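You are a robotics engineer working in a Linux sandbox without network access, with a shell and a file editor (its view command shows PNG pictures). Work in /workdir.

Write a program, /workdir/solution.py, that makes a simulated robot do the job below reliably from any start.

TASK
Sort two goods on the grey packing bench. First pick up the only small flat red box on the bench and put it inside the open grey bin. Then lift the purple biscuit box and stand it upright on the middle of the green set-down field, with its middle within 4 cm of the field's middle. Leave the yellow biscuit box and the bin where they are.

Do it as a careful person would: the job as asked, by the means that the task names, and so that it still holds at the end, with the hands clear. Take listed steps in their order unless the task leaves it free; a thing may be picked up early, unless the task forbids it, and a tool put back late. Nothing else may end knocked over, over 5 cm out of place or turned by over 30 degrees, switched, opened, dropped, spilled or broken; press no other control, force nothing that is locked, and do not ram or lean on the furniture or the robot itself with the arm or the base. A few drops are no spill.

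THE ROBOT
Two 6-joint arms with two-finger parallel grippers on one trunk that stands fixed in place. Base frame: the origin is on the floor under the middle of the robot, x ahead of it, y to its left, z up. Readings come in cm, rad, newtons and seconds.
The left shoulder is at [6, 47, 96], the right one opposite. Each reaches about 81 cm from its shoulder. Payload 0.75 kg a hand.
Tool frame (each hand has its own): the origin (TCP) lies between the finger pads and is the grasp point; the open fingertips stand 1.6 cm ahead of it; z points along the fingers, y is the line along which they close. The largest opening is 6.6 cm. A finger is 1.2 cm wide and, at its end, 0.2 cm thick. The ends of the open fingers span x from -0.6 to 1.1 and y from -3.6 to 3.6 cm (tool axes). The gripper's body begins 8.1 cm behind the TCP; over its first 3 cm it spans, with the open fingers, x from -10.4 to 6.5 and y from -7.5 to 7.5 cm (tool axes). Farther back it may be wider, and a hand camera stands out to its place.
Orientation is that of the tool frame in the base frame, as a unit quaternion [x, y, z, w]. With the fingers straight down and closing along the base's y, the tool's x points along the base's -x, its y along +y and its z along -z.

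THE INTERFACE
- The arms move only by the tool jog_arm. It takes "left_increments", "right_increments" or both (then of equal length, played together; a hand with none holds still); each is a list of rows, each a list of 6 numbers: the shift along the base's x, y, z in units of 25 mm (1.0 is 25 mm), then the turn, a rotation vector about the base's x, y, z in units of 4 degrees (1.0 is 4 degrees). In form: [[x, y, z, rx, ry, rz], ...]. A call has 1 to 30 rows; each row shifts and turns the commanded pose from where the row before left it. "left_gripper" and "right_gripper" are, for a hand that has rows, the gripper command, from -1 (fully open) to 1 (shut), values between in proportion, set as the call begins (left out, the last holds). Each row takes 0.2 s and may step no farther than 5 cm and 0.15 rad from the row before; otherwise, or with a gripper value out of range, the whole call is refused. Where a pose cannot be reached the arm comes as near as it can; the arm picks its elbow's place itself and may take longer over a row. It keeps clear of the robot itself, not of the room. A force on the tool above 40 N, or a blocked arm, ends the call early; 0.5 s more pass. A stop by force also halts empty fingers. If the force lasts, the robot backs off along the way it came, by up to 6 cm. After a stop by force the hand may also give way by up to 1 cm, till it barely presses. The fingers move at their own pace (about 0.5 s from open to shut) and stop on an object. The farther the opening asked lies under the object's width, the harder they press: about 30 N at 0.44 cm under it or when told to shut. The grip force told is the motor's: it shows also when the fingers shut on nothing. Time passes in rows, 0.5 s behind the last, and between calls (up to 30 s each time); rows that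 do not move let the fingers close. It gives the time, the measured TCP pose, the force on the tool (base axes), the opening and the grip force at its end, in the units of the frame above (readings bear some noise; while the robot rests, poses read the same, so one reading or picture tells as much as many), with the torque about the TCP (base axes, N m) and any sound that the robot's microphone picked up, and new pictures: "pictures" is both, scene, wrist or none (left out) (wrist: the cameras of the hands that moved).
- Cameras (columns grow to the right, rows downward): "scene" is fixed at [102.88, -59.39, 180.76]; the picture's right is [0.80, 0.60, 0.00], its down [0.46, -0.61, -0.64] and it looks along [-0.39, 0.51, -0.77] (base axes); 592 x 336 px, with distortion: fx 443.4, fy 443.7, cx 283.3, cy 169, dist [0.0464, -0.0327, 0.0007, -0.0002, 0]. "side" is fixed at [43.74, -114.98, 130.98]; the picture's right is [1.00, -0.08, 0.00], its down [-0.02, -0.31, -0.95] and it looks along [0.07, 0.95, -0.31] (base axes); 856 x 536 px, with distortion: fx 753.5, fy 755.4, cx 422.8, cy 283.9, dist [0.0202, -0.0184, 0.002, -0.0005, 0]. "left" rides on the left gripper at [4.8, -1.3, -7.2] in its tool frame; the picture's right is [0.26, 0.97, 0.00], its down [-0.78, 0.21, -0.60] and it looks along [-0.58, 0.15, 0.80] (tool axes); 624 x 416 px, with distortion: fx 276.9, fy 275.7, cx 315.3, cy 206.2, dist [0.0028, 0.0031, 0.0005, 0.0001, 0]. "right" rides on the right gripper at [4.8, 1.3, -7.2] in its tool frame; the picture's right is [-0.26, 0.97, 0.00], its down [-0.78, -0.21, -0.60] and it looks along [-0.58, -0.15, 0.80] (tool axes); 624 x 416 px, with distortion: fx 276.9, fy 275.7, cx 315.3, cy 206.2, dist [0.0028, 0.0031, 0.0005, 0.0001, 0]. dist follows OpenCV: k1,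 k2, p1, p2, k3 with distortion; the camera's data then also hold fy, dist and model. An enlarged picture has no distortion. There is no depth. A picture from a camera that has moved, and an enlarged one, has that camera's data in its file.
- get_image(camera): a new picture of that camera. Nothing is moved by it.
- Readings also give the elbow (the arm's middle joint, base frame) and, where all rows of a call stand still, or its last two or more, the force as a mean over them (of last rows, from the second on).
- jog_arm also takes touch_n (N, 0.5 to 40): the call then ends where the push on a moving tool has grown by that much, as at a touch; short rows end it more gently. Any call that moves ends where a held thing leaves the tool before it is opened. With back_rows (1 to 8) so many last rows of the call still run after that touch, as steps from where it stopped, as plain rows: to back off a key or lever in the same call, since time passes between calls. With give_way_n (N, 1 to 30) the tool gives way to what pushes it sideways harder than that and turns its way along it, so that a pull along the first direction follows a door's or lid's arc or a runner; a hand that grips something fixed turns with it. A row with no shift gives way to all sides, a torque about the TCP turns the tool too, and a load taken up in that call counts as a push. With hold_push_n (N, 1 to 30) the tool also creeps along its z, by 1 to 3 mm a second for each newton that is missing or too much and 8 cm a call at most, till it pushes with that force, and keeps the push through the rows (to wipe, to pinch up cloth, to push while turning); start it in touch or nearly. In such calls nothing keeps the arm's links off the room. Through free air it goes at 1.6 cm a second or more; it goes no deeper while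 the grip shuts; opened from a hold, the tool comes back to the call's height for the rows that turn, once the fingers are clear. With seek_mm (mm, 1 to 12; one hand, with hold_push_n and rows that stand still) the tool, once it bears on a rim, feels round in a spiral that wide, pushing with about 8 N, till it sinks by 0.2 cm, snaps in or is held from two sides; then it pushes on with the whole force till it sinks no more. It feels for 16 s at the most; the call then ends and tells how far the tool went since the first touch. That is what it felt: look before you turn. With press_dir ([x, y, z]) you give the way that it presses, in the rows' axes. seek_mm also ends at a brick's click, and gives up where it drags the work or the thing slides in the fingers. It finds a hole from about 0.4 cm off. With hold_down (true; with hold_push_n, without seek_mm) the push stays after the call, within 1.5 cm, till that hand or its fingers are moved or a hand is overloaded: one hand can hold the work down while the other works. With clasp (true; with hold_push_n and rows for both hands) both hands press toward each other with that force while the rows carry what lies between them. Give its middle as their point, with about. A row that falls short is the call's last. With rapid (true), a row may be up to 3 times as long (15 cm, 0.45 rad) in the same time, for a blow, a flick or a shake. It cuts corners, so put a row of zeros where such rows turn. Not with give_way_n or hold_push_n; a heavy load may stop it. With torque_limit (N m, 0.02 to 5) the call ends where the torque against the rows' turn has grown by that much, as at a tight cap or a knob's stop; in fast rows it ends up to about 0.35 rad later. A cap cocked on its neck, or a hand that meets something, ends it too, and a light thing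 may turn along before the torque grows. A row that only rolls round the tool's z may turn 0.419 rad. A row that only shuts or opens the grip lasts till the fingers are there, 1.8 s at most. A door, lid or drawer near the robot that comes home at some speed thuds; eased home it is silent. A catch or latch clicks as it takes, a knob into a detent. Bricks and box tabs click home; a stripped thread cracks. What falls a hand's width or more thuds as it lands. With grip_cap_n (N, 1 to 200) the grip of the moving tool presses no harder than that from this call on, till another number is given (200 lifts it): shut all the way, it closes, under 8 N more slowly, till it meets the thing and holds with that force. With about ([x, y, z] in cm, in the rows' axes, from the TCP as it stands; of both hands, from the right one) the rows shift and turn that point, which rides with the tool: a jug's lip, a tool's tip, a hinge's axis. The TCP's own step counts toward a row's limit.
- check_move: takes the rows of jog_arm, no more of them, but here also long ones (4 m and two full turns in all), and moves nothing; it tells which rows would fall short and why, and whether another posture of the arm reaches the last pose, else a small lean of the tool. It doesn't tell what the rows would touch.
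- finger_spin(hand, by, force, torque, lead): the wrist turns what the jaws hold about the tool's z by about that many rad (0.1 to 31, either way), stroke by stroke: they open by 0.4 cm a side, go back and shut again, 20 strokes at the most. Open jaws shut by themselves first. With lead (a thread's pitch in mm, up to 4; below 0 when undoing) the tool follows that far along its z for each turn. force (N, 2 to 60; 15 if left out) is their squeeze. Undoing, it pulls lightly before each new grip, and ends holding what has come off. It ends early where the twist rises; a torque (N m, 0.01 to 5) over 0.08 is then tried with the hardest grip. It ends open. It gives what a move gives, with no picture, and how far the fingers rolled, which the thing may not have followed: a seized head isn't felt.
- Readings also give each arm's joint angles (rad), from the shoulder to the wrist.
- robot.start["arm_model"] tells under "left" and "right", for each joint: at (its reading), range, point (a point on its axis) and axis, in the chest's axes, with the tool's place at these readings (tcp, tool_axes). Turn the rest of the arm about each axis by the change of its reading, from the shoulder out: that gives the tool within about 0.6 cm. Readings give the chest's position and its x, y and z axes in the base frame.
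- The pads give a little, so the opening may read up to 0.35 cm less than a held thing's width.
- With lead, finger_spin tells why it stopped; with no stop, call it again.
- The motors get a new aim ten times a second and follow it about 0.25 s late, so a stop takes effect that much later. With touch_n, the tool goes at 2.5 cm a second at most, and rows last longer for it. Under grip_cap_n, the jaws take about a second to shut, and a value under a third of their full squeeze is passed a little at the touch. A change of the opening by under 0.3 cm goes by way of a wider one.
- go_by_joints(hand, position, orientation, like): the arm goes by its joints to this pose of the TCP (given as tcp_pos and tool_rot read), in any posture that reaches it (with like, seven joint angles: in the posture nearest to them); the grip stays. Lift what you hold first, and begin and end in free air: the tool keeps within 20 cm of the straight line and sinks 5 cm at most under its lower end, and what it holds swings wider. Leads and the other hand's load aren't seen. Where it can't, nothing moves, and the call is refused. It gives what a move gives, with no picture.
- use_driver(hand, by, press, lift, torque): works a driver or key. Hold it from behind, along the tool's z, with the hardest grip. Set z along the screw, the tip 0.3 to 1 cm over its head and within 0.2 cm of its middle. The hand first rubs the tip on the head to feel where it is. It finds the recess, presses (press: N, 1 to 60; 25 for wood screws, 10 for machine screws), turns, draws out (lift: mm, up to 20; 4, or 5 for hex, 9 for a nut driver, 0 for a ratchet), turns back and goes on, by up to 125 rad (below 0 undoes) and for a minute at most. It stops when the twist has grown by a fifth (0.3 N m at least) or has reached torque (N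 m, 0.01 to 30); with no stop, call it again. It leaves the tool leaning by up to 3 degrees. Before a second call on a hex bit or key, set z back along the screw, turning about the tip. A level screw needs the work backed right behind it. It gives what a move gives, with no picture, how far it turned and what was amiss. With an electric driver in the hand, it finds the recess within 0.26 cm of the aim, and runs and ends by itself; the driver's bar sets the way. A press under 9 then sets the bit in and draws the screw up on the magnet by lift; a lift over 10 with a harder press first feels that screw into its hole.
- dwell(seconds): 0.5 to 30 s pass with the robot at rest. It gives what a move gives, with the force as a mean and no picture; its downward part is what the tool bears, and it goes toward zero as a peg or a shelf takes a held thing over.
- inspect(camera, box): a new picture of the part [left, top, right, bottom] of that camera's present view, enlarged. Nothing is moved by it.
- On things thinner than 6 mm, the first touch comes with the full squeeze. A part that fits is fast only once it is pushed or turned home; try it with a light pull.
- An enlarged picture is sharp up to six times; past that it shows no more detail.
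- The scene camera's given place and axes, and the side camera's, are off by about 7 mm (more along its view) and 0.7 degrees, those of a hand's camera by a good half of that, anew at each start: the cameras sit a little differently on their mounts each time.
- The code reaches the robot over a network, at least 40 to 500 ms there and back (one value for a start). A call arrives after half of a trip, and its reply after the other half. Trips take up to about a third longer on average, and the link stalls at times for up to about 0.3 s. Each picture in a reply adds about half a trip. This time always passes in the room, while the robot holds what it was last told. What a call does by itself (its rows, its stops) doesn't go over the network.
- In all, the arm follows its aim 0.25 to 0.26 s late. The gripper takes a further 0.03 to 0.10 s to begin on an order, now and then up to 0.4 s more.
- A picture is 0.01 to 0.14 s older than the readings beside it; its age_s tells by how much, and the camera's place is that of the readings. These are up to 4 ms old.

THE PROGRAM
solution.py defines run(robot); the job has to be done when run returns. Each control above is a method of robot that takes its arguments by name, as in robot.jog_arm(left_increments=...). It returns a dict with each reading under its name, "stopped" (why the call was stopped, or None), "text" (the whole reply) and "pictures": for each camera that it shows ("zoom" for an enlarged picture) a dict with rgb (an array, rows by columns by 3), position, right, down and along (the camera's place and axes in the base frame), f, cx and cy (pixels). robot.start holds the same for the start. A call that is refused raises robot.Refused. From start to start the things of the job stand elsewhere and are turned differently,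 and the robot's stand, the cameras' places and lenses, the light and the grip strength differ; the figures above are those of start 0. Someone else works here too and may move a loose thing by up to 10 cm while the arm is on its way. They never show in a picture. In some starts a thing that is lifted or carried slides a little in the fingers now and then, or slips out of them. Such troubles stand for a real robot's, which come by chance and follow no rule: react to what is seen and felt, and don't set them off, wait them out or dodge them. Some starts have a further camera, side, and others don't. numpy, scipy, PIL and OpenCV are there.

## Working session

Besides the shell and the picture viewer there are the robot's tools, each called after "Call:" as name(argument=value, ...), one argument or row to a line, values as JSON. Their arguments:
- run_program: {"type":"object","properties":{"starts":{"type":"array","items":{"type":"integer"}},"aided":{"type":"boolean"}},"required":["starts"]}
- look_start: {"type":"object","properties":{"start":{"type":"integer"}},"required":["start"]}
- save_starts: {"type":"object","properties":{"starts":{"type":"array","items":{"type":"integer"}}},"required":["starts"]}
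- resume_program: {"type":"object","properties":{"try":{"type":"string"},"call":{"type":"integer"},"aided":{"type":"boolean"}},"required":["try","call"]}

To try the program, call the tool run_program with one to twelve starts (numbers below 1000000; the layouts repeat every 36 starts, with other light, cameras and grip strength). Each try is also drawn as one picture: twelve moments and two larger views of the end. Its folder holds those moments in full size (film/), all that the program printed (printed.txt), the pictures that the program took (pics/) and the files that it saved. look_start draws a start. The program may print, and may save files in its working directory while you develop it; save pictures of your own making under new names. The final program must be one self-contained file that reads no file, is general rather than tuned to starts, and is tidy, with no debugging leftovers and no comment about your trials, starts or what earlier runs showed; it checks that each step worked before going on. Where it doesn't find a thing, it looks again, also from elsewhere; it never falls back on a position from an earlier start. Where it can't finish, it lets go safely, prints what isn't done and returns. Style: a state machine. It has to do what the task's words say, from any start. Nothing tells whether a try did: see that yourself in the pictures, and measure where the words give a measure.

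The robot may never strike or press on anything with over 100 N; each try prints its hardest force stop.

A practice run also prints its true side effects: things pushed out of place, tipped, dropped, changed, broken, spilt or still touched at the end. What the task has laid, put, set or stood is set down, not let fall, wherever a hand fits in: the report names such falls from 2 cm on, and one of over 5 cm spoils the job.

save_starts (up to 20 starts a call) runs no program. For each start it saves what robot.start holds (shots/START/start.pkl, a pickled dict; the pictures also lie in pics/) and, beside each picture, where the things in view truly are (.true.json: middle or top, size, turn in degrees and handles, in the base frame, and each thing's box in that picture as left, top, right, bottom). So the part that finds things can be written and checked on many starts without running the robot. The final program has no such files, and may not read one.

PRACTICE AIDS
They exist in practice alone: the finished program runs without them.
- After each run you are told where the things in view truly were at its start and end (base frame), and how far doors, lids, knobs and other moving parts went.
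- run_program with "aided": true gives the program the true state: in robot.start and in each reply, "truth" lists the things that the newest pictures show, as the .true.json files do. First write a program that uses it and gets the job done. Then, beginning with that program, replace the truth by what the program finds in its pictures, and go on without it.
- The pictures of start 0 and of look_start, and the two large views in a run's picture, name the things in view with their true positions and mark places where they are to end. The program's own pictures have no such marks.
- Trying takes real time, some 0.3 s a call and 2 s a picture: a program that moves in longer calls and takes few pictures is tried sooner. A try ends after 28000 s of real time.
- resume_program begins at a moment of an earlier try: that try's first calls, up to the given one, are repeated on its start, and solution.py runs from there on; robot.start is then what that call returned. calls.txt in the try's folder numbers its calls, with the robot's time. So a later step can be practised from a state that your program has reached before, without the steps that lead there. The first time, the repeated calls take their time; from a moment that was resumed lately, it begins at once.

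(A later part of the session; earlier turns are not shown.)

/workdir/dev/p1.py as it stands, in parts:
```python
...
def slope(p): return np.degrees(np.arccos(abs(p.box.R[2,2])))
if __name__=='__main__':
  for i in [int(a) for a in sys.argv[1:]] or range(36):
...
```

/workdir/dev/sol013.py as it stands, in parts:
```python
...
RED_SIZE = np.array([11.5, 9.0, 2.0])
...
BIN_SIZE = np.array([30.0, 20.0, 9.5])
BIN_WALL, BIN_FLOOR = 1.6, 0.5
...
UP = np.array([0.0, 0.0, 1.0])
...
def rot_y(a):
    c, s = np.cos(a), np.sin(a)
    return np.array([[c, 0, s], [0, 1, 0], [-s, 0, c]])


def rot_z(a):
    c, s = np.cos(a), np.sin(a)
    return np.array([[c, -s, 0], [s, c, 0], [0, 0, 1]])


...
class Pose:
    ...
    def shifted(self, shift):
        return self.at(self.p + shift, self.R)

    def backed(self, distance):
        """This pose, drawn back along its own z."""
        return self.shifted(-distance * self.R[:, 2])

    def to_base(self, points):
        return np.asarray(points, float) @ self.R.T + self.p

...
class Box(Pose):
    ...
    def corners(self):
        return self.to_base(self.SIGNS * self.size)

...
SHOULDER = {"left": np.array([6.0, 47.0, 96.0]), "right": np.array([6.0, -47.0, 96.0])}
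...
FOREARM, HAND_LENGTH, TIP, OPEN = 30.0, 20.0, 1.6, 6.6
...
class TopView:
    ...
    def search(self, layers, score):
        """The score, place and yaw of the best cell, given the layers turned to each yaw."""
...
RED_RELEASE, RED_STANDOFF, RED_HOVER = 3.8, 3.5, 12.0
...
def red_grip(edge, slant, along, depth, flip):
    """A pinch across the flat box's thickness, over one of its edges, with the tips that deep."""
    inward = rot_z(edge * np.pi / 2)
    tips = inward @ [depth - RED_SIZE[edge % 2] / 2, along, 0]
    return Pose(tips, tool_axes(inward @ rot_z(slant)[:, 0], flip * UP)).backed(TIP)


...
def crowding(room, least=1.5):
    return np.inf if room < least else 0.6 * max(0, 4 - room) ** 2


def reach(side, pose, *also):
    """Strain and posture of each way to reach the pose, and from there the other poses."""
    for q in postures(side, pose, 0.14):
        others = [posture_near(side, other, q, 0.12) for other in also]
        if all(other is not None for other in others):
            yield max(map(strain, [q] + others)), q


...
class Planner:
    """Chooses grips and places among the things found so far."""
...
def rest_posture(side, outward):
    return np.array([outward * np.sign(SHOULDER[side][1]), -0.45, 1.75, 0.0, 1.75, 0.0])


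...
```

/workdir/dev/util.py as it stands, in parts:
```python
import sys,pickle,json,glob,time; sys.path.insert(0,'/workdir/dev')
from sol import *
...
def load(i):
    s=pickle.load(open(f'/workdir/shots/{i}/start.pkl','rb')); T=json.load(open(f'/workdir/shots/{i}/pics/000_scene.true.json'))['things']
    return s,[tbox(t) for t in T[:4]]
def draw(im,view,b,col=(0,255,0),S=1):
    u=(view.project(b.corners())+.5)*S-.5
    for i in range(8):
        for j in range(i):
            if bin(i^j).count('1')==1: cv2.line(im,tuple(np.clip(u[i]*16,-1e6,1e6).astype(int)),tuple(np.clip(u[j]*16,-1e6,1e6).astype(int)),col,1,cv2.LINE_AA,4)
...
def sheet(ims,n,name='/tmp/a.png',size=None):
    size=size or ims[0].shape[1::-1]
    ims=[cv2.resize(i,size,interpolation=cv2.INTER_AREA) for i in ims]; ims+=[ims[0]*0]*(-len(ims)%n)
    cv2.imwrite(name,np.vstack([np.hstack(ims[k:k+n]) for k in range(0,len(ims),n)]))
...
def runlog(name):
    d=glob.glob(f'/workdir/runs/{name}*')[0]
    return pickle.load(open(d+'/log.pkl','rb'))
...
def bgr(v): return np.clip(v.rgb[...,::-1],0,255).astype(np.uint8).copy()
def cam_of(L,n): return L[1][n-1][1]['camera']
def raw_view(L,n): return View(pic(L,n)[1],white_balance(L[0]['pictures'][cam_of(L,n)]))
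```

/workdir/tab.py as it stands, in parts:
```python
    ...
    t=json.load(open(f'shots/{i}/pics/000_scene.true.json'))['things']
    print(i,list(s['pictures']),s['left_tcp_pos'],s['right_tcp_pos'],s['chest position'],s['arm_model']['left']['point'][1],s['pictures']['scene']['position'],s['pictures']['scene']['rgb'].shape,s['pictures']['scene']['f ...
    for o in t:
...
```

```bash
cd /workdir && awk '/STATE lay_red/{c++} c>=1' runs/013_start5/trace.txt | awk '/STATE grip_biscuit/{exit} {print}' | cut -c1-165 | sed 's/dq \[[^]]*\] way [-+]* //'; grep -E "refit|reframe|find_bin" runs/013_start5/trace.txt | head -8 | cut -c1-150
```

```text
STATE lay_red #38 t=94
   #39 106 l n22 at [ 55.34   8.74 107.95] err [-0.07 -0.16  0.02] F [-19.9, 15.5, -9.6] o 1.9
   #40 109 l n6 at [56.17  8.49 97.93] err [-0.15  0.19 -0.56] F [-19.9, 14.0, -4.8] o 1.9
  hold #41 x [-0.05  0.01  0.03] [ 0.07 -0.31  0.05] [0.98] [50] o 1.9
  find_bin #42 [64.16  8.98 81.25] yaw 155 tilt 0.0 q 0.92
  reframe scene [ 0.15 -1.33 -2.37] now [ 1.5  -2.41  0.  ]
  compare_load #43 scene [(0.97, 35), (0.97, 35), (0.2, 11), (0.12, 7), (1.0, 36)]
   #44 115 l n4 at [56.31  6.88 97.53] err [-0.12 -0.09  0.03] F [-11.7, 9.3, -1.9] o 1.9
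   #45 116 l n1 at [56.42  6.96 97.  ] err [-0.01 -0.01  0.08] F [25.5, -17.6, 3.6] o 1.9
   #46 117 l n1 at [56.37  7.1  96.13] err [-0.06  0.12 -0.21] F [26.9, -18.6, 2.4] o 1.9
   #47 119 l n1 at [56.5   6.93 95.76] err [ 0.08 -0.05  0.  ] F [-7.6, 5.9, -1.6] o 1.9
   #48 120 l n1 at [56.54  6.91 95.71] err [ 0.11 -0.07  0.53] F [-4.3, 4.3, 4.5] o 1.89
   #49 121 l n1 at [56.51  6.92 95.69] err [ 0.08 -0.06  0.51] F [-7.2, 8.4, 4.7] o 1.89
   #50 123 l n1 at [56.51  6.91 95.75] err [-0.   -0.01  0.06] F [-19.8, 13.6, -3.2] o 1.89
  feel 1.7954621153562083
lay_red: the box does not come to rest where it should
STATE recover #50 t=123
   #53 127 l n4 at [56.44  6.87 97.91] err [-0.06 -0.06 -0.13] F [-2.2, 2.1, -10.7] o 1.89
STATE route_red #53 t=127
  hold #54 x [-0.02  0.01  0.01] [0.09 0.39 0.04] [1.] [51] o 1.89
  find_bin #55 [64.14  7.29 81.25] yaw 155 tilt 0.0 q 0.93
STATE lay_red #55 t=127
  hold #56 x [-0.01  0.    0.01] [ 0.02 -0.18  0.  ] [1.] [51] o 1.89
  find_bin #57 [64.14  7.29 81.25] yaw 156 tilt 0.0 q 0.92
  reframe scene [ 0.16  0.52 -2.57] now [ 1.66 -1.89  0.  ]
  compare_load #58 scene [(0.41, 15), (0.39, 15), (0.0, 0), (0.1, 6), (1.0, 26)]
   #59 140 l n1 at [56.46  7.53 97.34] err [-0.08  0.03 -0.16] F [18.1, -13.1, -0.9] o 1.89
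   #60 141 l n1 at [56.56  7.59 97.09] err [0.02 0.09 0.16] F [3.5, -2.5, 4.8] o 1.89
   #61 142 l n1 at [56.63  7.48 96.33] err [ 0.1  -0.02 -0.02] F [5.1, -3.5, 6.6] o 1.89
   #62 143 l n1 at [56.5   7.57 95.7 ] err [-0.03  0.07 -0.07] F [27.8, -18.1, 1.9] o 1.89
   #63 144 l n1 at [56.81  7.61 95.45] err [0.27 0.11 0.27] F [19.8, -12.2, 12.7] o 1.9
   #64 145 l n1 at [57.04  7.77 95.39] err [0.5  0.27 0.78] F [16.7, -7.9, 12.1] o 1.9
   #65 147 l n1 at [56.82  7.72 94.91] err [0.28 0.22 0.3 ] F [15.5, -7.4, 12.9] o 1.91
   #66 148 l n1 at [56.77  7.8  94.69] err [-0.05  0.08 -0.21] F [11.4, -6.8, 9.2] o 1.89
  feel 2.579585431966373
lay_red: the box does not come to rest where it should
STATE recover #66 t=148
   #69 153 l n5 at [56.87  7.79 98.  ] err [ 0.02 -0.11 -0.01] F [-1.8, 1.6, -9.0] o 1.89
STATE route_red #69 t=153
  hold #70 x [-0.05 -0.    0.11] [ 0.75 -1.24 -0.03] [1.] [50] o 1.89
  find_bin #71 [63.98  7.07 81.25] yaw 157 tilt 0.0 q 0.92
STATE lay_red #71 t=153
   #72 160 l n4 at [56.41  7.44 98.69] err [-0.12 -0.05  0.07] F [-25.5, 18.6, -8.1] o 1.89
  hold #73 x [ 0.06 -0.03 -0.01] [ 0.37  0.92 -0.1 ] [0.8] [40] o 1.89
  find_bin #74 [63.98  7.07 81.25] yaw 157 tilt 0.0 q 0.93
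  reframe scene [ 0.66  1.89 -0.24] now [2.31 0.01 0.  ]
  compare_load #75 scene [(1.0, 34), (1.0, 34), (0.21, 10), (0.05, 3), (1.0, 34)]
   #76 166 l n4 at [57.12  9.33 97.32] err [-0.05 -0.07 -0.29] F [28.3, -18.3, 3.4] o 1.91
   #77 167 l n1 at [57.11  9.37 97.05] err [-0.06 -0.03  0.01] F [25.9, -17.6, 2.5] o 1.91
   #78 169 l n1 at [57.15  9.36 96.35] err [-0.02 -0.03 -0.11] F [27.2, -17.7, 1.6] o 1.91
   #79 170 l n1 at [57.27  9.48 95.57] err [ 0.09  0.09 -0.3 ] F [3.9, -2.0, 5.6] o 1.91
   #80 171 l n1 at [56.97  9.06 95.2 ] err [-0.2  -0.33 -0.1 ] F [19.2, -12.8, -1.5] o 1.91
   #81 172 l n1 at [57.02  9.32 94.42] err [-0.16 -0.07 -0.29] F [-3.9, 2.4, 2.3] o 1.91
   #82 173 l n1 at [57.27  9.55 94.21] err [0.09 0.16 0.07] F [3.5, -2.8, 5.7] o 1.91
   #83 174 l n1 at [57.1   9.41 93.54] err [-0.07  0.01 -0.02] F [3.3, -1.2, 5.2] o 1.91
   #84 176 l n1 at [57.09  9.3  92.94] err [-0.08 -0.1  -0.03] F [3.6, -2.9, 6.0] o 1.91
   #85 177 l n1 at [57.08  9.29 92.38] err [-0.09 -0.1  -0.02] F [4.3, -4.1, 4.3] o 1.91
   #86 178 l n1 at [57.16  9.36 91.8 ] err [-0.01 -0.03 -0.02] F [4.0, -2.9, 5.4] o 1.91
   #87 179 l n1 at [57.26  9.45 91.19] err [ 0.08  0.06 -0.05] F [4.0, -2.7, 6.9] o 1.91
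   #88 180 l n1 at [57.28  9.62 90.55] err [ 0.11  0.23 -0.11] F [4.8, -2.4, 5.6] o 1.91
   #89 182 l n1 at [57.15  9.5  89.94] err [-0.02  0.11 -0.14] F [-6.6, 5.2, 2.2] o 1.91
   #90 183 l n1 at [57.25  9.37 89.75] err [ 0.08 -0.02  0.25] F [5.2, -3.1, 5.7] o 1.91
   #91 184 l n1 at [57.38  9.34 89.09] err [ 0.21 -0.05  0.17] F [4.6, -3.0, 6.0] o 1.91
   #92 185 l n1 at [57.09  9.28 88.28] err [-0.08 -0.11 -0.05] F [3.3, -1.4, 5.6] o 1.91
   #93 187 l n1 at [57.21  9.43 87.73] err [ 0.04  0.04 -0.03] F [4.1, -3.4, 5.1] o 1.91
   #94 188 l n1 at [57.14  9.48 87.22] err [-0.03  0.09  0.04] F [4.4, -2.3, 5.7] o 1.91
   #95 189 l n1 at [57.24  9.34 86.89] err [ 0.06 -0.05  0.3 ] F [2.0, -1.2, 5.7] o 1.91
   #96 190 l n1 at [57.33  9.26 86.63] err [ 0.16 -0.13  0.61] F [6.0, -3.1, 9.5] o 1.91
   #97 191 l n1 at [57.18  9.23 86.59] err [ 0.   -0.17  0.57] F [2.6, -1.2, 9.2] o 1.91
   #98 193 l n1 at [57.14  9.24 86.57] err [-0.03  0.01 -0.02] F [1.9, -0.1, 4.0] o 1.91
  feel 11.003563878604131
   #99 fingers left 3.8 3.8 0.1
   #100 198 l n12 at [55.35 11.37 91.01] err [-0.12 -0.1   0.45] F [21.0, -13.6, -3.7] o 3.8
   #101 201 l n10 at [ 55.47  11.49 100.55] err [0.12 0.12 0.54] F [-2.4, 0.6, -8.4] o 3.8
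   #102 fingers left 6.6 6.6 0.1
STATE survey #102 t=203
   #103 209 l n21 at [ 27.98  53.84 113.63] err [-0.04  0.03 -0.09] F [12.0, 3.1, 7.8] o 6.6
  goods #107 scene {'biscuit': '[ 47.73 -28.68  82.  ] yaw 46 tilt 0.0'}
  find_bin #107 [64.46  8.88 81.25] yaw 156 tilt 0.0 q 0.84
  find_bin #8 [62.64  9.7  81.25] yaw 156 tilt 0.0 q 0.96
  refit #11 right ['red', 'biscuit'] [ 46.92 -29.6   87.89] yaw 137 tilt 1.2 d [ 1.35 -1.05 -0.61] match [0.97 0.97] [83, 31] mount [ 0.14  0.24 -0.05
  reframe scene [ 1.35 -1.08 -0.61] now [ 1.35 -1.08  0.  ]
  refit #14 right ['red', 'biscuit'] [ 47.61 -29.67  87.86] yaw 135 tilt 0.8 d [ 0.68 -0.07 -0.03] match [0.98 0.62] [61, 20] mount [ 0.15  0.25 -0.05
  find_bin #22 [63.99  8.62 81.25] yaw 155 tilt 0.0 q 0.96
  refit #26 left ['red'] [ 30.02  15.03 102.15] yaw -137 tilt 6.9 d [0.28 0.97 2.32] match [1.] [103] mount [ 0.15  0.26 -0.27]
  refit #28 left ['red'] [ 29.95  14.98 101.79] yaw -136 tilt 7.0 d [-0.06 -0.05 -0.36] match [1.] [83] mount [ 0.15  0.27 -0.25]
  find_bin #38 [63.99  8.62 81.25] yaw 155 tilt 0.0 q 0.96
```

```bash
cd /workdir && cat > dev/hov.py <<'E'
import sys,re; sys.path.insert(0,'/workdir/dev')
from util import *
def hovers(run):
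    d=glob.glob(f'/workdir/runs/{run}')[0]; t=open(d+'/trace.txt').read().split('STATE ')
    out=[]
    for part in t:
        if part.startswith('lay_red'):
            m=re.search(r'hold #(\d+)',part)
            if m: out.append(int(m.group(1)))
    return out
def last(L,n):
    for k in range(n-1,-1,-1):
        r=L[1][k][2]
        if isinstance(r,dict) and 'left_tcp_pos' in r: return r
if __name__=='__main__':
    ims=[]
    for i in (2,3,4,5,6,7,8,9,11,13):
        run=f'013_start{i}'; L=runlog(run+'/'[:0]) if i>1 else None
        n=hovers(run)[0]; v=raw_view(L,n); im=bgr(v)
        s,T=load(i)
        draw(im,v,T[1]); cv2.putText(im,f'{i} {cam_of(L,n)}',(5,25),0,0.8,(0,255,255),2); ims.append(im)
    sheet(ims,4,size=(420,280))
E
python dev/hov.py
```

```text
(no output)
```

View /tmp/a.png

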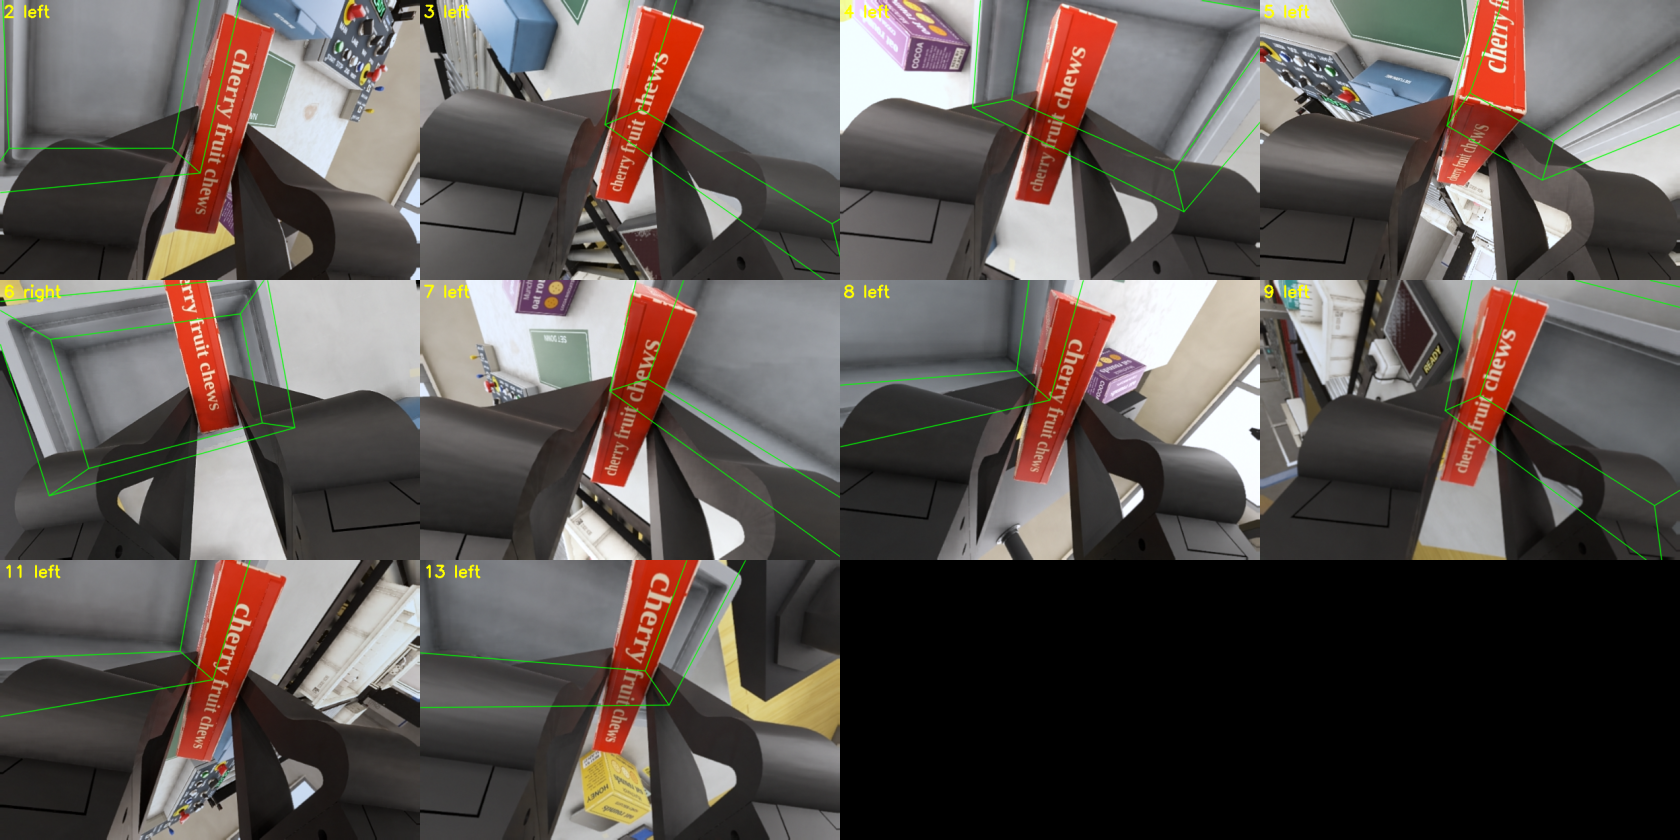

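```bash
cd /workdir && for i in 4 5 7; do echo "== $i"; awk '/STATE grip_biscuit/{c++} c>=1' runs/013_start$i/trace.txt | grep -v "^   #" | cut -c1-140 | head -12; grep goods runs/013_start$i/trace.txt | cut -c1-80; done; echo; grep -B8 -A8 "no way there" runs/013_start4/trace.txt | cut -c1-150; python - <<'E'
import sys; sys.path.insert(0,'/workdir/dev')
from util import *
L=runlog('013_start4')
for k,(n,kw,r) in enumerate(L[1]):
    if n=='go_by_joints': print(k+1,np.round(kw['like'],2),np.round(kw['position'],1), r if isinstance(r,str) else np.round(r[kw['hand']+'_joint angles'],2))
E
```

```text
== 4
STATE grip_biscuit #102 t=166
  refit #104 right ['biscuit'] [ 33.75 -17.28  82.9 ] yaw 43 tilt 5.2 d [-0.03  1.46  0.9 ] match [1.] [132] mount [-0.37 -0.51  0.12]
  reframe scene [-0.05  1.46  0.9 ] now [0.8  0.24 0.  ]
  compare_cameras #105 [0.98] [122]
grip_biscuit: the right hand does not see the purple box where it should be
STATE recover #110 t=185
STATE survey #115 t=197
  goods #119 scene {'biscuit': '[ 37.86 -20.24  82.  ] yaw 44 tilt 0.0'}
  find_bin #119 [42.55 13.99 81.25] yaw 71 tilt 0.0 q 0.80
STATE grip_biscuit #119 t=197
  refit #121 right ['biscuit'] [ 37.31 -19.46  81.96] yaw 40 tilt 2.1 d [-0.55  0.78 -0.04] match [0.97] [85] mount [-0.37 -0.51  0.12]
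  reframe scene [-0.57  0.78 -0.04] now [0.23 1.02 0.  ]
  goods #8 scene {'biscuit': '[ 32.9  -17.54  82.  ] yaw 48 tilt 0.0', 'red': '[
  goods #102 scene {'biscuit': '[ 33.78 -18.74  82.  ] yaw 48 tilt 0.0'}
  goods #119 scene {'biscuit': '[ 37.86 -20.24  82.  ] yaw 44 tilt 0.0'}
  goods #166 scene {'biscuit': '[ 58.98 -23.55  82.  ] yaw 4 tilt 0.0'}
== 5
STATE grip_biscuit #107 t=209
  refit #109 right ['biscuit'] [ 48.   -28.31  82.01] yaw 45 tilt 1.1 d [0.27 0.36 0.01] match [0.98] [86] mount [ 0.15  0.26 -0.08]
  reframe scene [0.34 0.49 0.01] now [2.66 0.5  0.  ]
  compare_cameras #110 [0.95] [105]
grip_biscuit: the right hand does not see the purple box where it should be
STATE recover #113 t=233
STATE survey #118 t=249
  goods #122 scene {'biscuit': '[ 45.76 -23.79  82.  ] yaw 44 tilt 0.0'}
  find_bin #122 [64.83  9.35 81.25] yaw 157 tilt 0.0 q 0.84
STATE grip_biscuit #122 t=249
  refit #124 right ['biscuit'] [ 45.82 -24.11  82.34] yaw 42 tilt 1.9 d [ 0.06 -0.32  0.34] match [1.] [132] mount [ 0.15  0.26 -0.08]
  reframe scene [ 0.06 -0.34  0.34] now [2.72 0.15 0.  ]
  goods #8 scene {'biscuit': '[ 45.35 -28.83  82.  ] yaw 46 tilt 0.0', 'red': '[
  goods #107 scene {'biscuit': '[ 47.73 -28.68  82.  ] yaw 46 tilt 0.0'}
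  goods #122 scene {'biscuit': '[ 45.76 -23.79  82.  ] yaw 44 tilt 0.0'}
  goods #163 scene {'biscuit': '[ 59.7  -17.68  82.  ] yaw 46 tilt 0.0'}
== 7
STATE grip_biscuit #81 t=150
grip_biscuit: the right hand does not see the purple box where it should be
STATE recover #83 t=166
STATE survey #87 t=178
  goods #91 scene {'biscuit': '[40.34  4.24 82.  ] yaw 130 tilt 0.0'}
  find_bin #91 [54.79 36.18 81.25] yaw 73 tilt 0.0 q 0.64
STATE grip_biscuit #91 t=178
  refit #93 left ['biscuit'] [39.24  5.63 82.  ] yaw 130 tilt 2.1 d [-1.1   1.39 -0.  ] match [1.] [117] mount [-0.2   0.23  0.44]
  reframe scene [-1.08  1.42 -0.  ] now [-0.7  -0.97  0.  ]
  compare_cameras #94 [1.] [109]
  refit #99 left ['biscuit'] [39.05  5.43 81.96] yaw 130 tilt 2.6 d [-0.2  -0.2  -0.04] match [0.99] [81] mount [-0.2   0.23  0.44]
  refit #102 left ['biscuit'] [39.03  5.45 81.93] yaw 130 tilt 2.8 d [-0.01  0.03 -0.03] match [1.] [81] mount [-0.2   0.23  0.44]
  goods #8 scene {'biscuit': '[42.76 -2.05 82.  ] yaw 131 tilt 0.0', 'red': '[42
  goods #81 scene {'biscuit': '[43.2  -4.45 82.  ] yaw 131 tilt 0.0'}
  goods #91 scene {'biscuit': '[40.34  4.24 82.  ] yaw 130 tilt 0.0'}
  goods #135 scene {'biscuit': '[38.31 -0.03 82.  ] yaw 119 tilt 0.0'}
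  goods #174 scene {'biscuit': '[ 60.16 -12.2   82.  ] yaw 59 tilt 0.0'}

   #53 fingers right 6.6 6.6 0.0
   #54 106 r n8 at [ 41.95 -24.93  99.58] err [-0.08  0.02 -0.18] dq [ 1  2  2 -5 -2  1] way -+--++ F [-16.2, 0.8, 2.9] o 6.6
   #55 112 r n29 at [ 28.   -53.8  113.49] err [-0.02  0.02 -0.22] dq [ 3 -2  9 -3 -6  2] way --+--- F [11.2, -2.7, 10.3] o 6.6
STATE route_red #55 t=112
  hold #56 x [-0.46  0.01  0.5 ] [ 0.14 -7.54  0.42] [0.94] [62] o 1.86
  find_bin #57 [44.38 13.52 81.25] yaw 71 tilt 0.0 q 0.95
STATE lay_red #57 t=112
   #58 116 l n6 at [ 31.64  -8.73 107.58] err [ 0.17 -0.12  0.05] dq [ 4  1 -7  5 11  4] way +--+++ F [1.2, -7.6, -9.3] o 1.91
lay_red: it found no way there; nothing moved
STATE recover #60 t=118
STATE route_red #62 t=121
  hold #63 x [-0.08 -0.01  0.05] [-0.01 -0.84  0.28] [1.] [66] o 1.91
  find_bin #64 [44.38 13.52 81.25] yaw 71 tilt 0.0 q 0.95
STATE lay_red #64 t=121
   swing left [-1  5 -3 -2  0 -4]
   #67 128 l n5 at [45.   15.39 98.48] err [-0.07  0.31 -0.27] dq [ 1  0  6 11  5  7] way ++++++ F [2.4, -2.6, 5.5] o 1.91
  hold #68 x [ 0.02 -0.03 -0.01] [0.06 0.4  0.03] [1.] [65] o 1.91
1 [ 1.08  0.45  0.    0.74 -0.    1.88  1.08] [ 28.4   5.  111.8] [ 1.09  0.49  0.    0.74 -0.    1.88  1.08]
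2 [ 0.66 -0.15  0.    1.4   0.01  1.84  0.66] [ 30.4 -28.  116.1] [ 0.65 -0.12  0.    1.4   0.01  1.83  0.66]
23 [ 0.17 -0.24  0.    1.88  0.03  0.92  0.52] [ 44.9  39.7 107.7] [ 0.17 -0.24  0.    1.88  0.03  0.93  0.52]
24 [ 0.65 -0.04  0.    2.01  0.04  0.09  1.04] [ 45.9  16.8 105. ] [ 0.64 -0.04  0.    2.01  0.01  0.1   1.07]
25 [ 1.12  0.16  0.    2.14  0.06 -0.74  1.56] [ 29.8  -0.3 104.6] [ 1.12  0.17  0.    2.14  0.07 -0.73  1.55]
33 [ 0.71 -0.13  0.    2.05  0.18  0.02  0.96] [ 43.   15.  109.1] [ 0.72 -0.09  0.    2.06  0.13  0.01  1.01]
34 [ 0.2  -0.3   0.    1.89  0.09  0.89  0.48] [ 44.1  37.7 110.2] [ 0.21 -0.27  0.    1.9   0.09  0.88  0.49]
35 [-0.3  -0.47  0.    1.73 -0.    1.76 -0.  ] [ 27.7  53.9 114.7] [-0.3  -0.45  0.    1.75  0.    1.75 -0.01]
40 [ 0.18 -0.24  0.    1.88  0.05  0.91  0.49] [ 44.9  38.9 107.9] [ 0.18 -0.24  0.    1.88  0.05  0.92  0.49]
41 [ 0.67 -0.04  0.    2.01  0.1   0.07  0.99] [ 45.3  15.7 105.2] [ 0.66 -0.04  0.    2.01  0.1   0.09  0.98]
42 [ 1.16  0.17  0.    2.14  0.15 -0.76  1.48] [ 29.2  -0.7 104.7] [ 1.15  0.17  0.    2.14  0.16 -0.75  1.48]
59 [ 0.99  0.4   0.    1.54  0.46 -0.17  0.9 ] [ 42.8  -6.2 106.1] [ 1.    0.46  0.    1.55  0.48 -0.18  0.88]
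60 [0.75 0.39 0.   1.34 0.58 0.64 0.48] [ 45.8   0.7 104.5] it found no way there; nothing moved
65 [0.73 0.38 0.   1.31 0.51 0.7  0.49] [ 46.6   1.9 105.2] [0.74 0.43 0.   1.33 0.51 0.69 0.5 ]
66 [0.48 0.36 0.   1.09 0.54 1.56 0.11] [ 44.   15.8 108.8] [0.48 0.4  0.   1.1  0.54 1.56 0.12]
```

```bash
cd /workdir && cat dev/p1.py && cat > /tmp/t.py <<'E'
import sys; sys.path.insert(0,'/workdir/dev')
from util import *
np.set_printoptions(precision=2,suppress=True,linewidth=200)
class A: pass
def mk(i):
    s,T=load(i)
    arms={}
    for h in SHOULDER:
        a=A(); a.side=h; a.q=rest_posture(h,0.3); a.opening=OPEN; arms[h]=a
    return Planner({'bin':T[1],'biscuit':T[2],'field':T[3]},arms,None)
def lay(self,side,grip,slopes,hover=12):
    tub = self.things["bin"]
    space = self.space(side, ["red", "arm"], opening=RED_RELEASE)
    inner = BIN_SIZE[:2] / 2 - BIN_WALL
    best = (np.inf,)
    for edge, face in itertools.product(range(4), (1, -1)):
        frame = rot_z(edge * np.pi / 2) @ np.diag([1, face, face])
        if frame[:, 0] @ grip.R[:, 2] < 0.3: continue
        half = RED_SIZE[edge % 2] / 2
        for heading, u, v in itertools.product(np.radians(np.arange(0, 360, 15)), (0, -3, 3, -6, 6), (0, -1.5, 1.5)):
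            flat = Box([u, v, 0], rot_z(heading) @ frame.T, RED_SIZE)
            margin = (inner - np.abs(flat.corners()[:, :2])).min()
            fit = crowding(margin + 0.6, 2.0) + 0.3 * (face < 0)
            foot = tub.to_base([u + half * np.cos(heading), v + half * np.sin(heading), BIN_FLOOR - BIN_SIZE[2] / 2])
            for slope in np.radians(slopes):
                cost = fit + 0.25 * half * np.sin(slope)
                if cost >= best[0]: break
                R = tub.R @ rot_z(heading) @ rot_y(slope)
                box = Box(foot + R @ [-half, 0, RED_SIZE[2] / 2], R @ frame.T, RED_SIZE)
                pose = box @ grip
                for effort, q in reach(side, pose, pose.shifted(hover * UP), pose.backed(5.0)):
                    if cost + effort < best[0]:
                        room=space.room(q); total = cost + effort + crowding(room)
                        if total<best[0]: best=(total,edge,round(np.degrees(heading)),u,v,round(np.degrees(slope)),'margin %.1f room %.1f effort %.1f pitch %.0f'%(margin,room,effort,np.degrees(np.arcsin(-pose.R[2,2]))))
    return best
for i in (0,10,5,2):
    P=mk(i)
    for side in (('left',) if i==0 else ('left','right')):
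        for edge,sl,al,d in ((0,0,0,3),(0,25,0,3),(0,45,0,3),(0,45,-2.5,2.5),(0,60,-2.5,2.5),(1,45,-3,2.5),(1,25,-3,2.5)):
            r=min((lay(P,side,red_grip(edge,np.radians(sl*s),al*s,d,1),[35,43,51,60,70]) for s in ((1,-1) if sl else (1,))),key=lambda b:b[0])
            if r[0]<99: print(i,side,edge,sl,al,'%.1f'%r[0],r[1:])
E
time python /tmp/t.py
```

```text
from util import *
class FA:
    def __init__(s,side): s.side=side; s.q=np.array([0.8*(1 if side=='left' else -1),-0.45,1.75,0,1.75,0]); s.opening=6.6
def setup(i,move=None):
    s,T=load(i); tr=json.load(open(f'/workdir/shots/{i}/pics/000_scene.true.json'))['things']
    things=dict(red=T[0],bin=T[1],biscuit=T[2],field=T[3])
    things['yellow']=Box.standing(T[3].p[:2]+[-2,65],0,[15,15,11])
    arms={h:FA(h) for h in OTHER}; cams={h:HandCamera(s['pictures'][h],tool_pose(h,q_of(h,s))) for h in OTHER}
    return Planner(things,arms,cams)
def gd(g):
    z=g.R[:,2]; return 'hd%4.0f p%s'%(np.degrees(np.arctan2(z[1],z[0])),np.round(g.to_base([0,0,1.6])[:2],1))
def slope(p): return np.degrees(np.arccos(abs(p.box.R[2,2])))
if __name__=='__main__':
  for i in [int(a) for a in sys.argv[1:]] or range(36):
    P=setup(i); t0=time.time(); pk=P.pinch(); t1=time.time(); out='%2d '%i
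    if pk is None: out+='NO PINCH'
    else:
        out+='%s %.1f %s'%(pk.side[0],pk.cost,gd(pk.grip)); lay=P.lay(pk.side,pk.grip)
        if not lay or lay.cost>3.5:
            P.arms[pk.side].q=pk.q; ho=P.hand_over(pk.side,pk.grip); P.arms[pk.side]=FA(pk.side)
            if ho: out+=' pass %.1f %.1f %s %s'%(ho[0].cost,ho[1].cost,ho[0].box.p,gd(ho[1].grip)); lay=P.lay(ho[1].side,ho[1].grip)
            else: out+=' NO PASS'
        out+=' lay %s %.1f sl %.0f'%(lay.side[0],lay.cost,slope(lay)) if lay else ' NO LAY'
    t2=time.time(); del P.things['red']; mv=P.move_biscuit(); t3=time.time()
    out+=' | B %s %.1f %.1f tilt %.0f d %.0f'%(mv[0].side[0],mv[0].cost,mv[1].cost,np.degrees(np.arccos(-mv[0].grip.R[2,2])),np.linalg.norm((mv[1].box.p-P.things['field'].p)[:2])) if mv else ' NO B'
    print(out,'t %.0f %.0f %.0f'%(t1-t0,t2-t1,t3-t2),flush=True)
0 left 0 45 0 4.6 (0, 345, -3, 0, 70, 'margin 2.6 room 1.9 effort 0.2 pitch 42')
0 left 0 45 -2.5 7.1 (0, 330, 0, 0, 70, 'margin 1.6 room 1.5 effort 0.2 pitch 42')
0 left 1 45 -3 5.5 (0, 180, -3, 1.5, 70, 'margin 2.4 room 1.7 effort 0.1 pitch 42')
10 left 0 25 0 5.1 (0, 270, 6, 0, 60, 'margin 2.6 room 1.9 effort 0.8 pitch 52')
10 left 0 45 0 8.5 (0, 285, 6, 0, 70, 'margin 1.6 room 1.5 effort 1.1 pitch 42')
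10 left 0 45 -2.5 5.1 (0, 270, 3, 0, 70, 'margin 2.6 room 1.9 effort 0.4 pitch 42')
10 left 0 60 -2.5 4.7 (3, 285, 3, 0, 70, 'margin 2.6 room 2.1 effort 0.7 pitch 54')
10 left 1 45 -3 5.5 (0, 270, 3, 0, 70, 'margin 2.6 room 1.8 effort 0.5 pitch 42')
10 right 0 45 -2.5 8.4 (0, 30, -3, 0, 70, 'margin 1.6 room 1.5 effort 1.2 pitch 42')
5 left 0 0 0 4.6 (0, 0, -6, 1.5, 60, 'margin 1.7 room 3.5 effort 1.4 pitch 60')
5 left 0 25 0 4.4 (0, 270, -6, 0, 70, 'margin 2.6 room 2.4 effort 0.8 pitch 58')
5 left 0 45 0 4.9 (0, 90, 0, 0, 70, 'margin 2.7 room 1.9 effort 0.5 pitch 42')
5 left 0 45 -2.5 4.1 (0, 90, 3, 0, 70, 'margin 2.7 room 2.4 effort 0.8 pitch 42')
5 left 0 60 -2.5 3.9 (3, 255, -3, 0, 70, 'margin 2.6 room 2.1 effort 0.2 pitch 54')
5 left 1 45 -3 4.6 (2, 270, 3, 0, 70, 'margin 2.6 room 2.2 effort 0.7 pitch 42')
5 left 1 25 -3 3.8 (1, 270, -3, 0, 70, 'margin 3.9 room 2.4 effort 1.2 pitch 58')
2 left 0 25 0 4.9 (0, 90, 6, 0, 60, 'margin 2.7 room 1.9 effort 0.5 pitch 52')
2 left 0 45 0 6.8 (0, 75, 0, 0, 70, 'margin 1.7 room 2.0 effort 1.1 pitch 42')
2 left 0 45 -2.5 4.6 (0, 90, 3, 0, 70, 'margin 2.7 room 1.9 effort 0.1 pitch 42')
2 left 0 60 -2.5 4.7 (3, 90, 3, 0, 70, 'margin 3.9 room 1.9 effort 0.8 pitch 54')
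2 left 1 45 -3 4.8 (0, 90, 3, 0, 70, 'margin 2.7 room 1.8 effort 0.2 pitch 42')
2 left 1 25 -3 4.9 (1, 90, 3, -1.5, 70, 'margin 2.4 room 2.2 effort 1.3 pitch 58')
real	0m52.403s
user	0m52.345s
sys	0m0.108s
```

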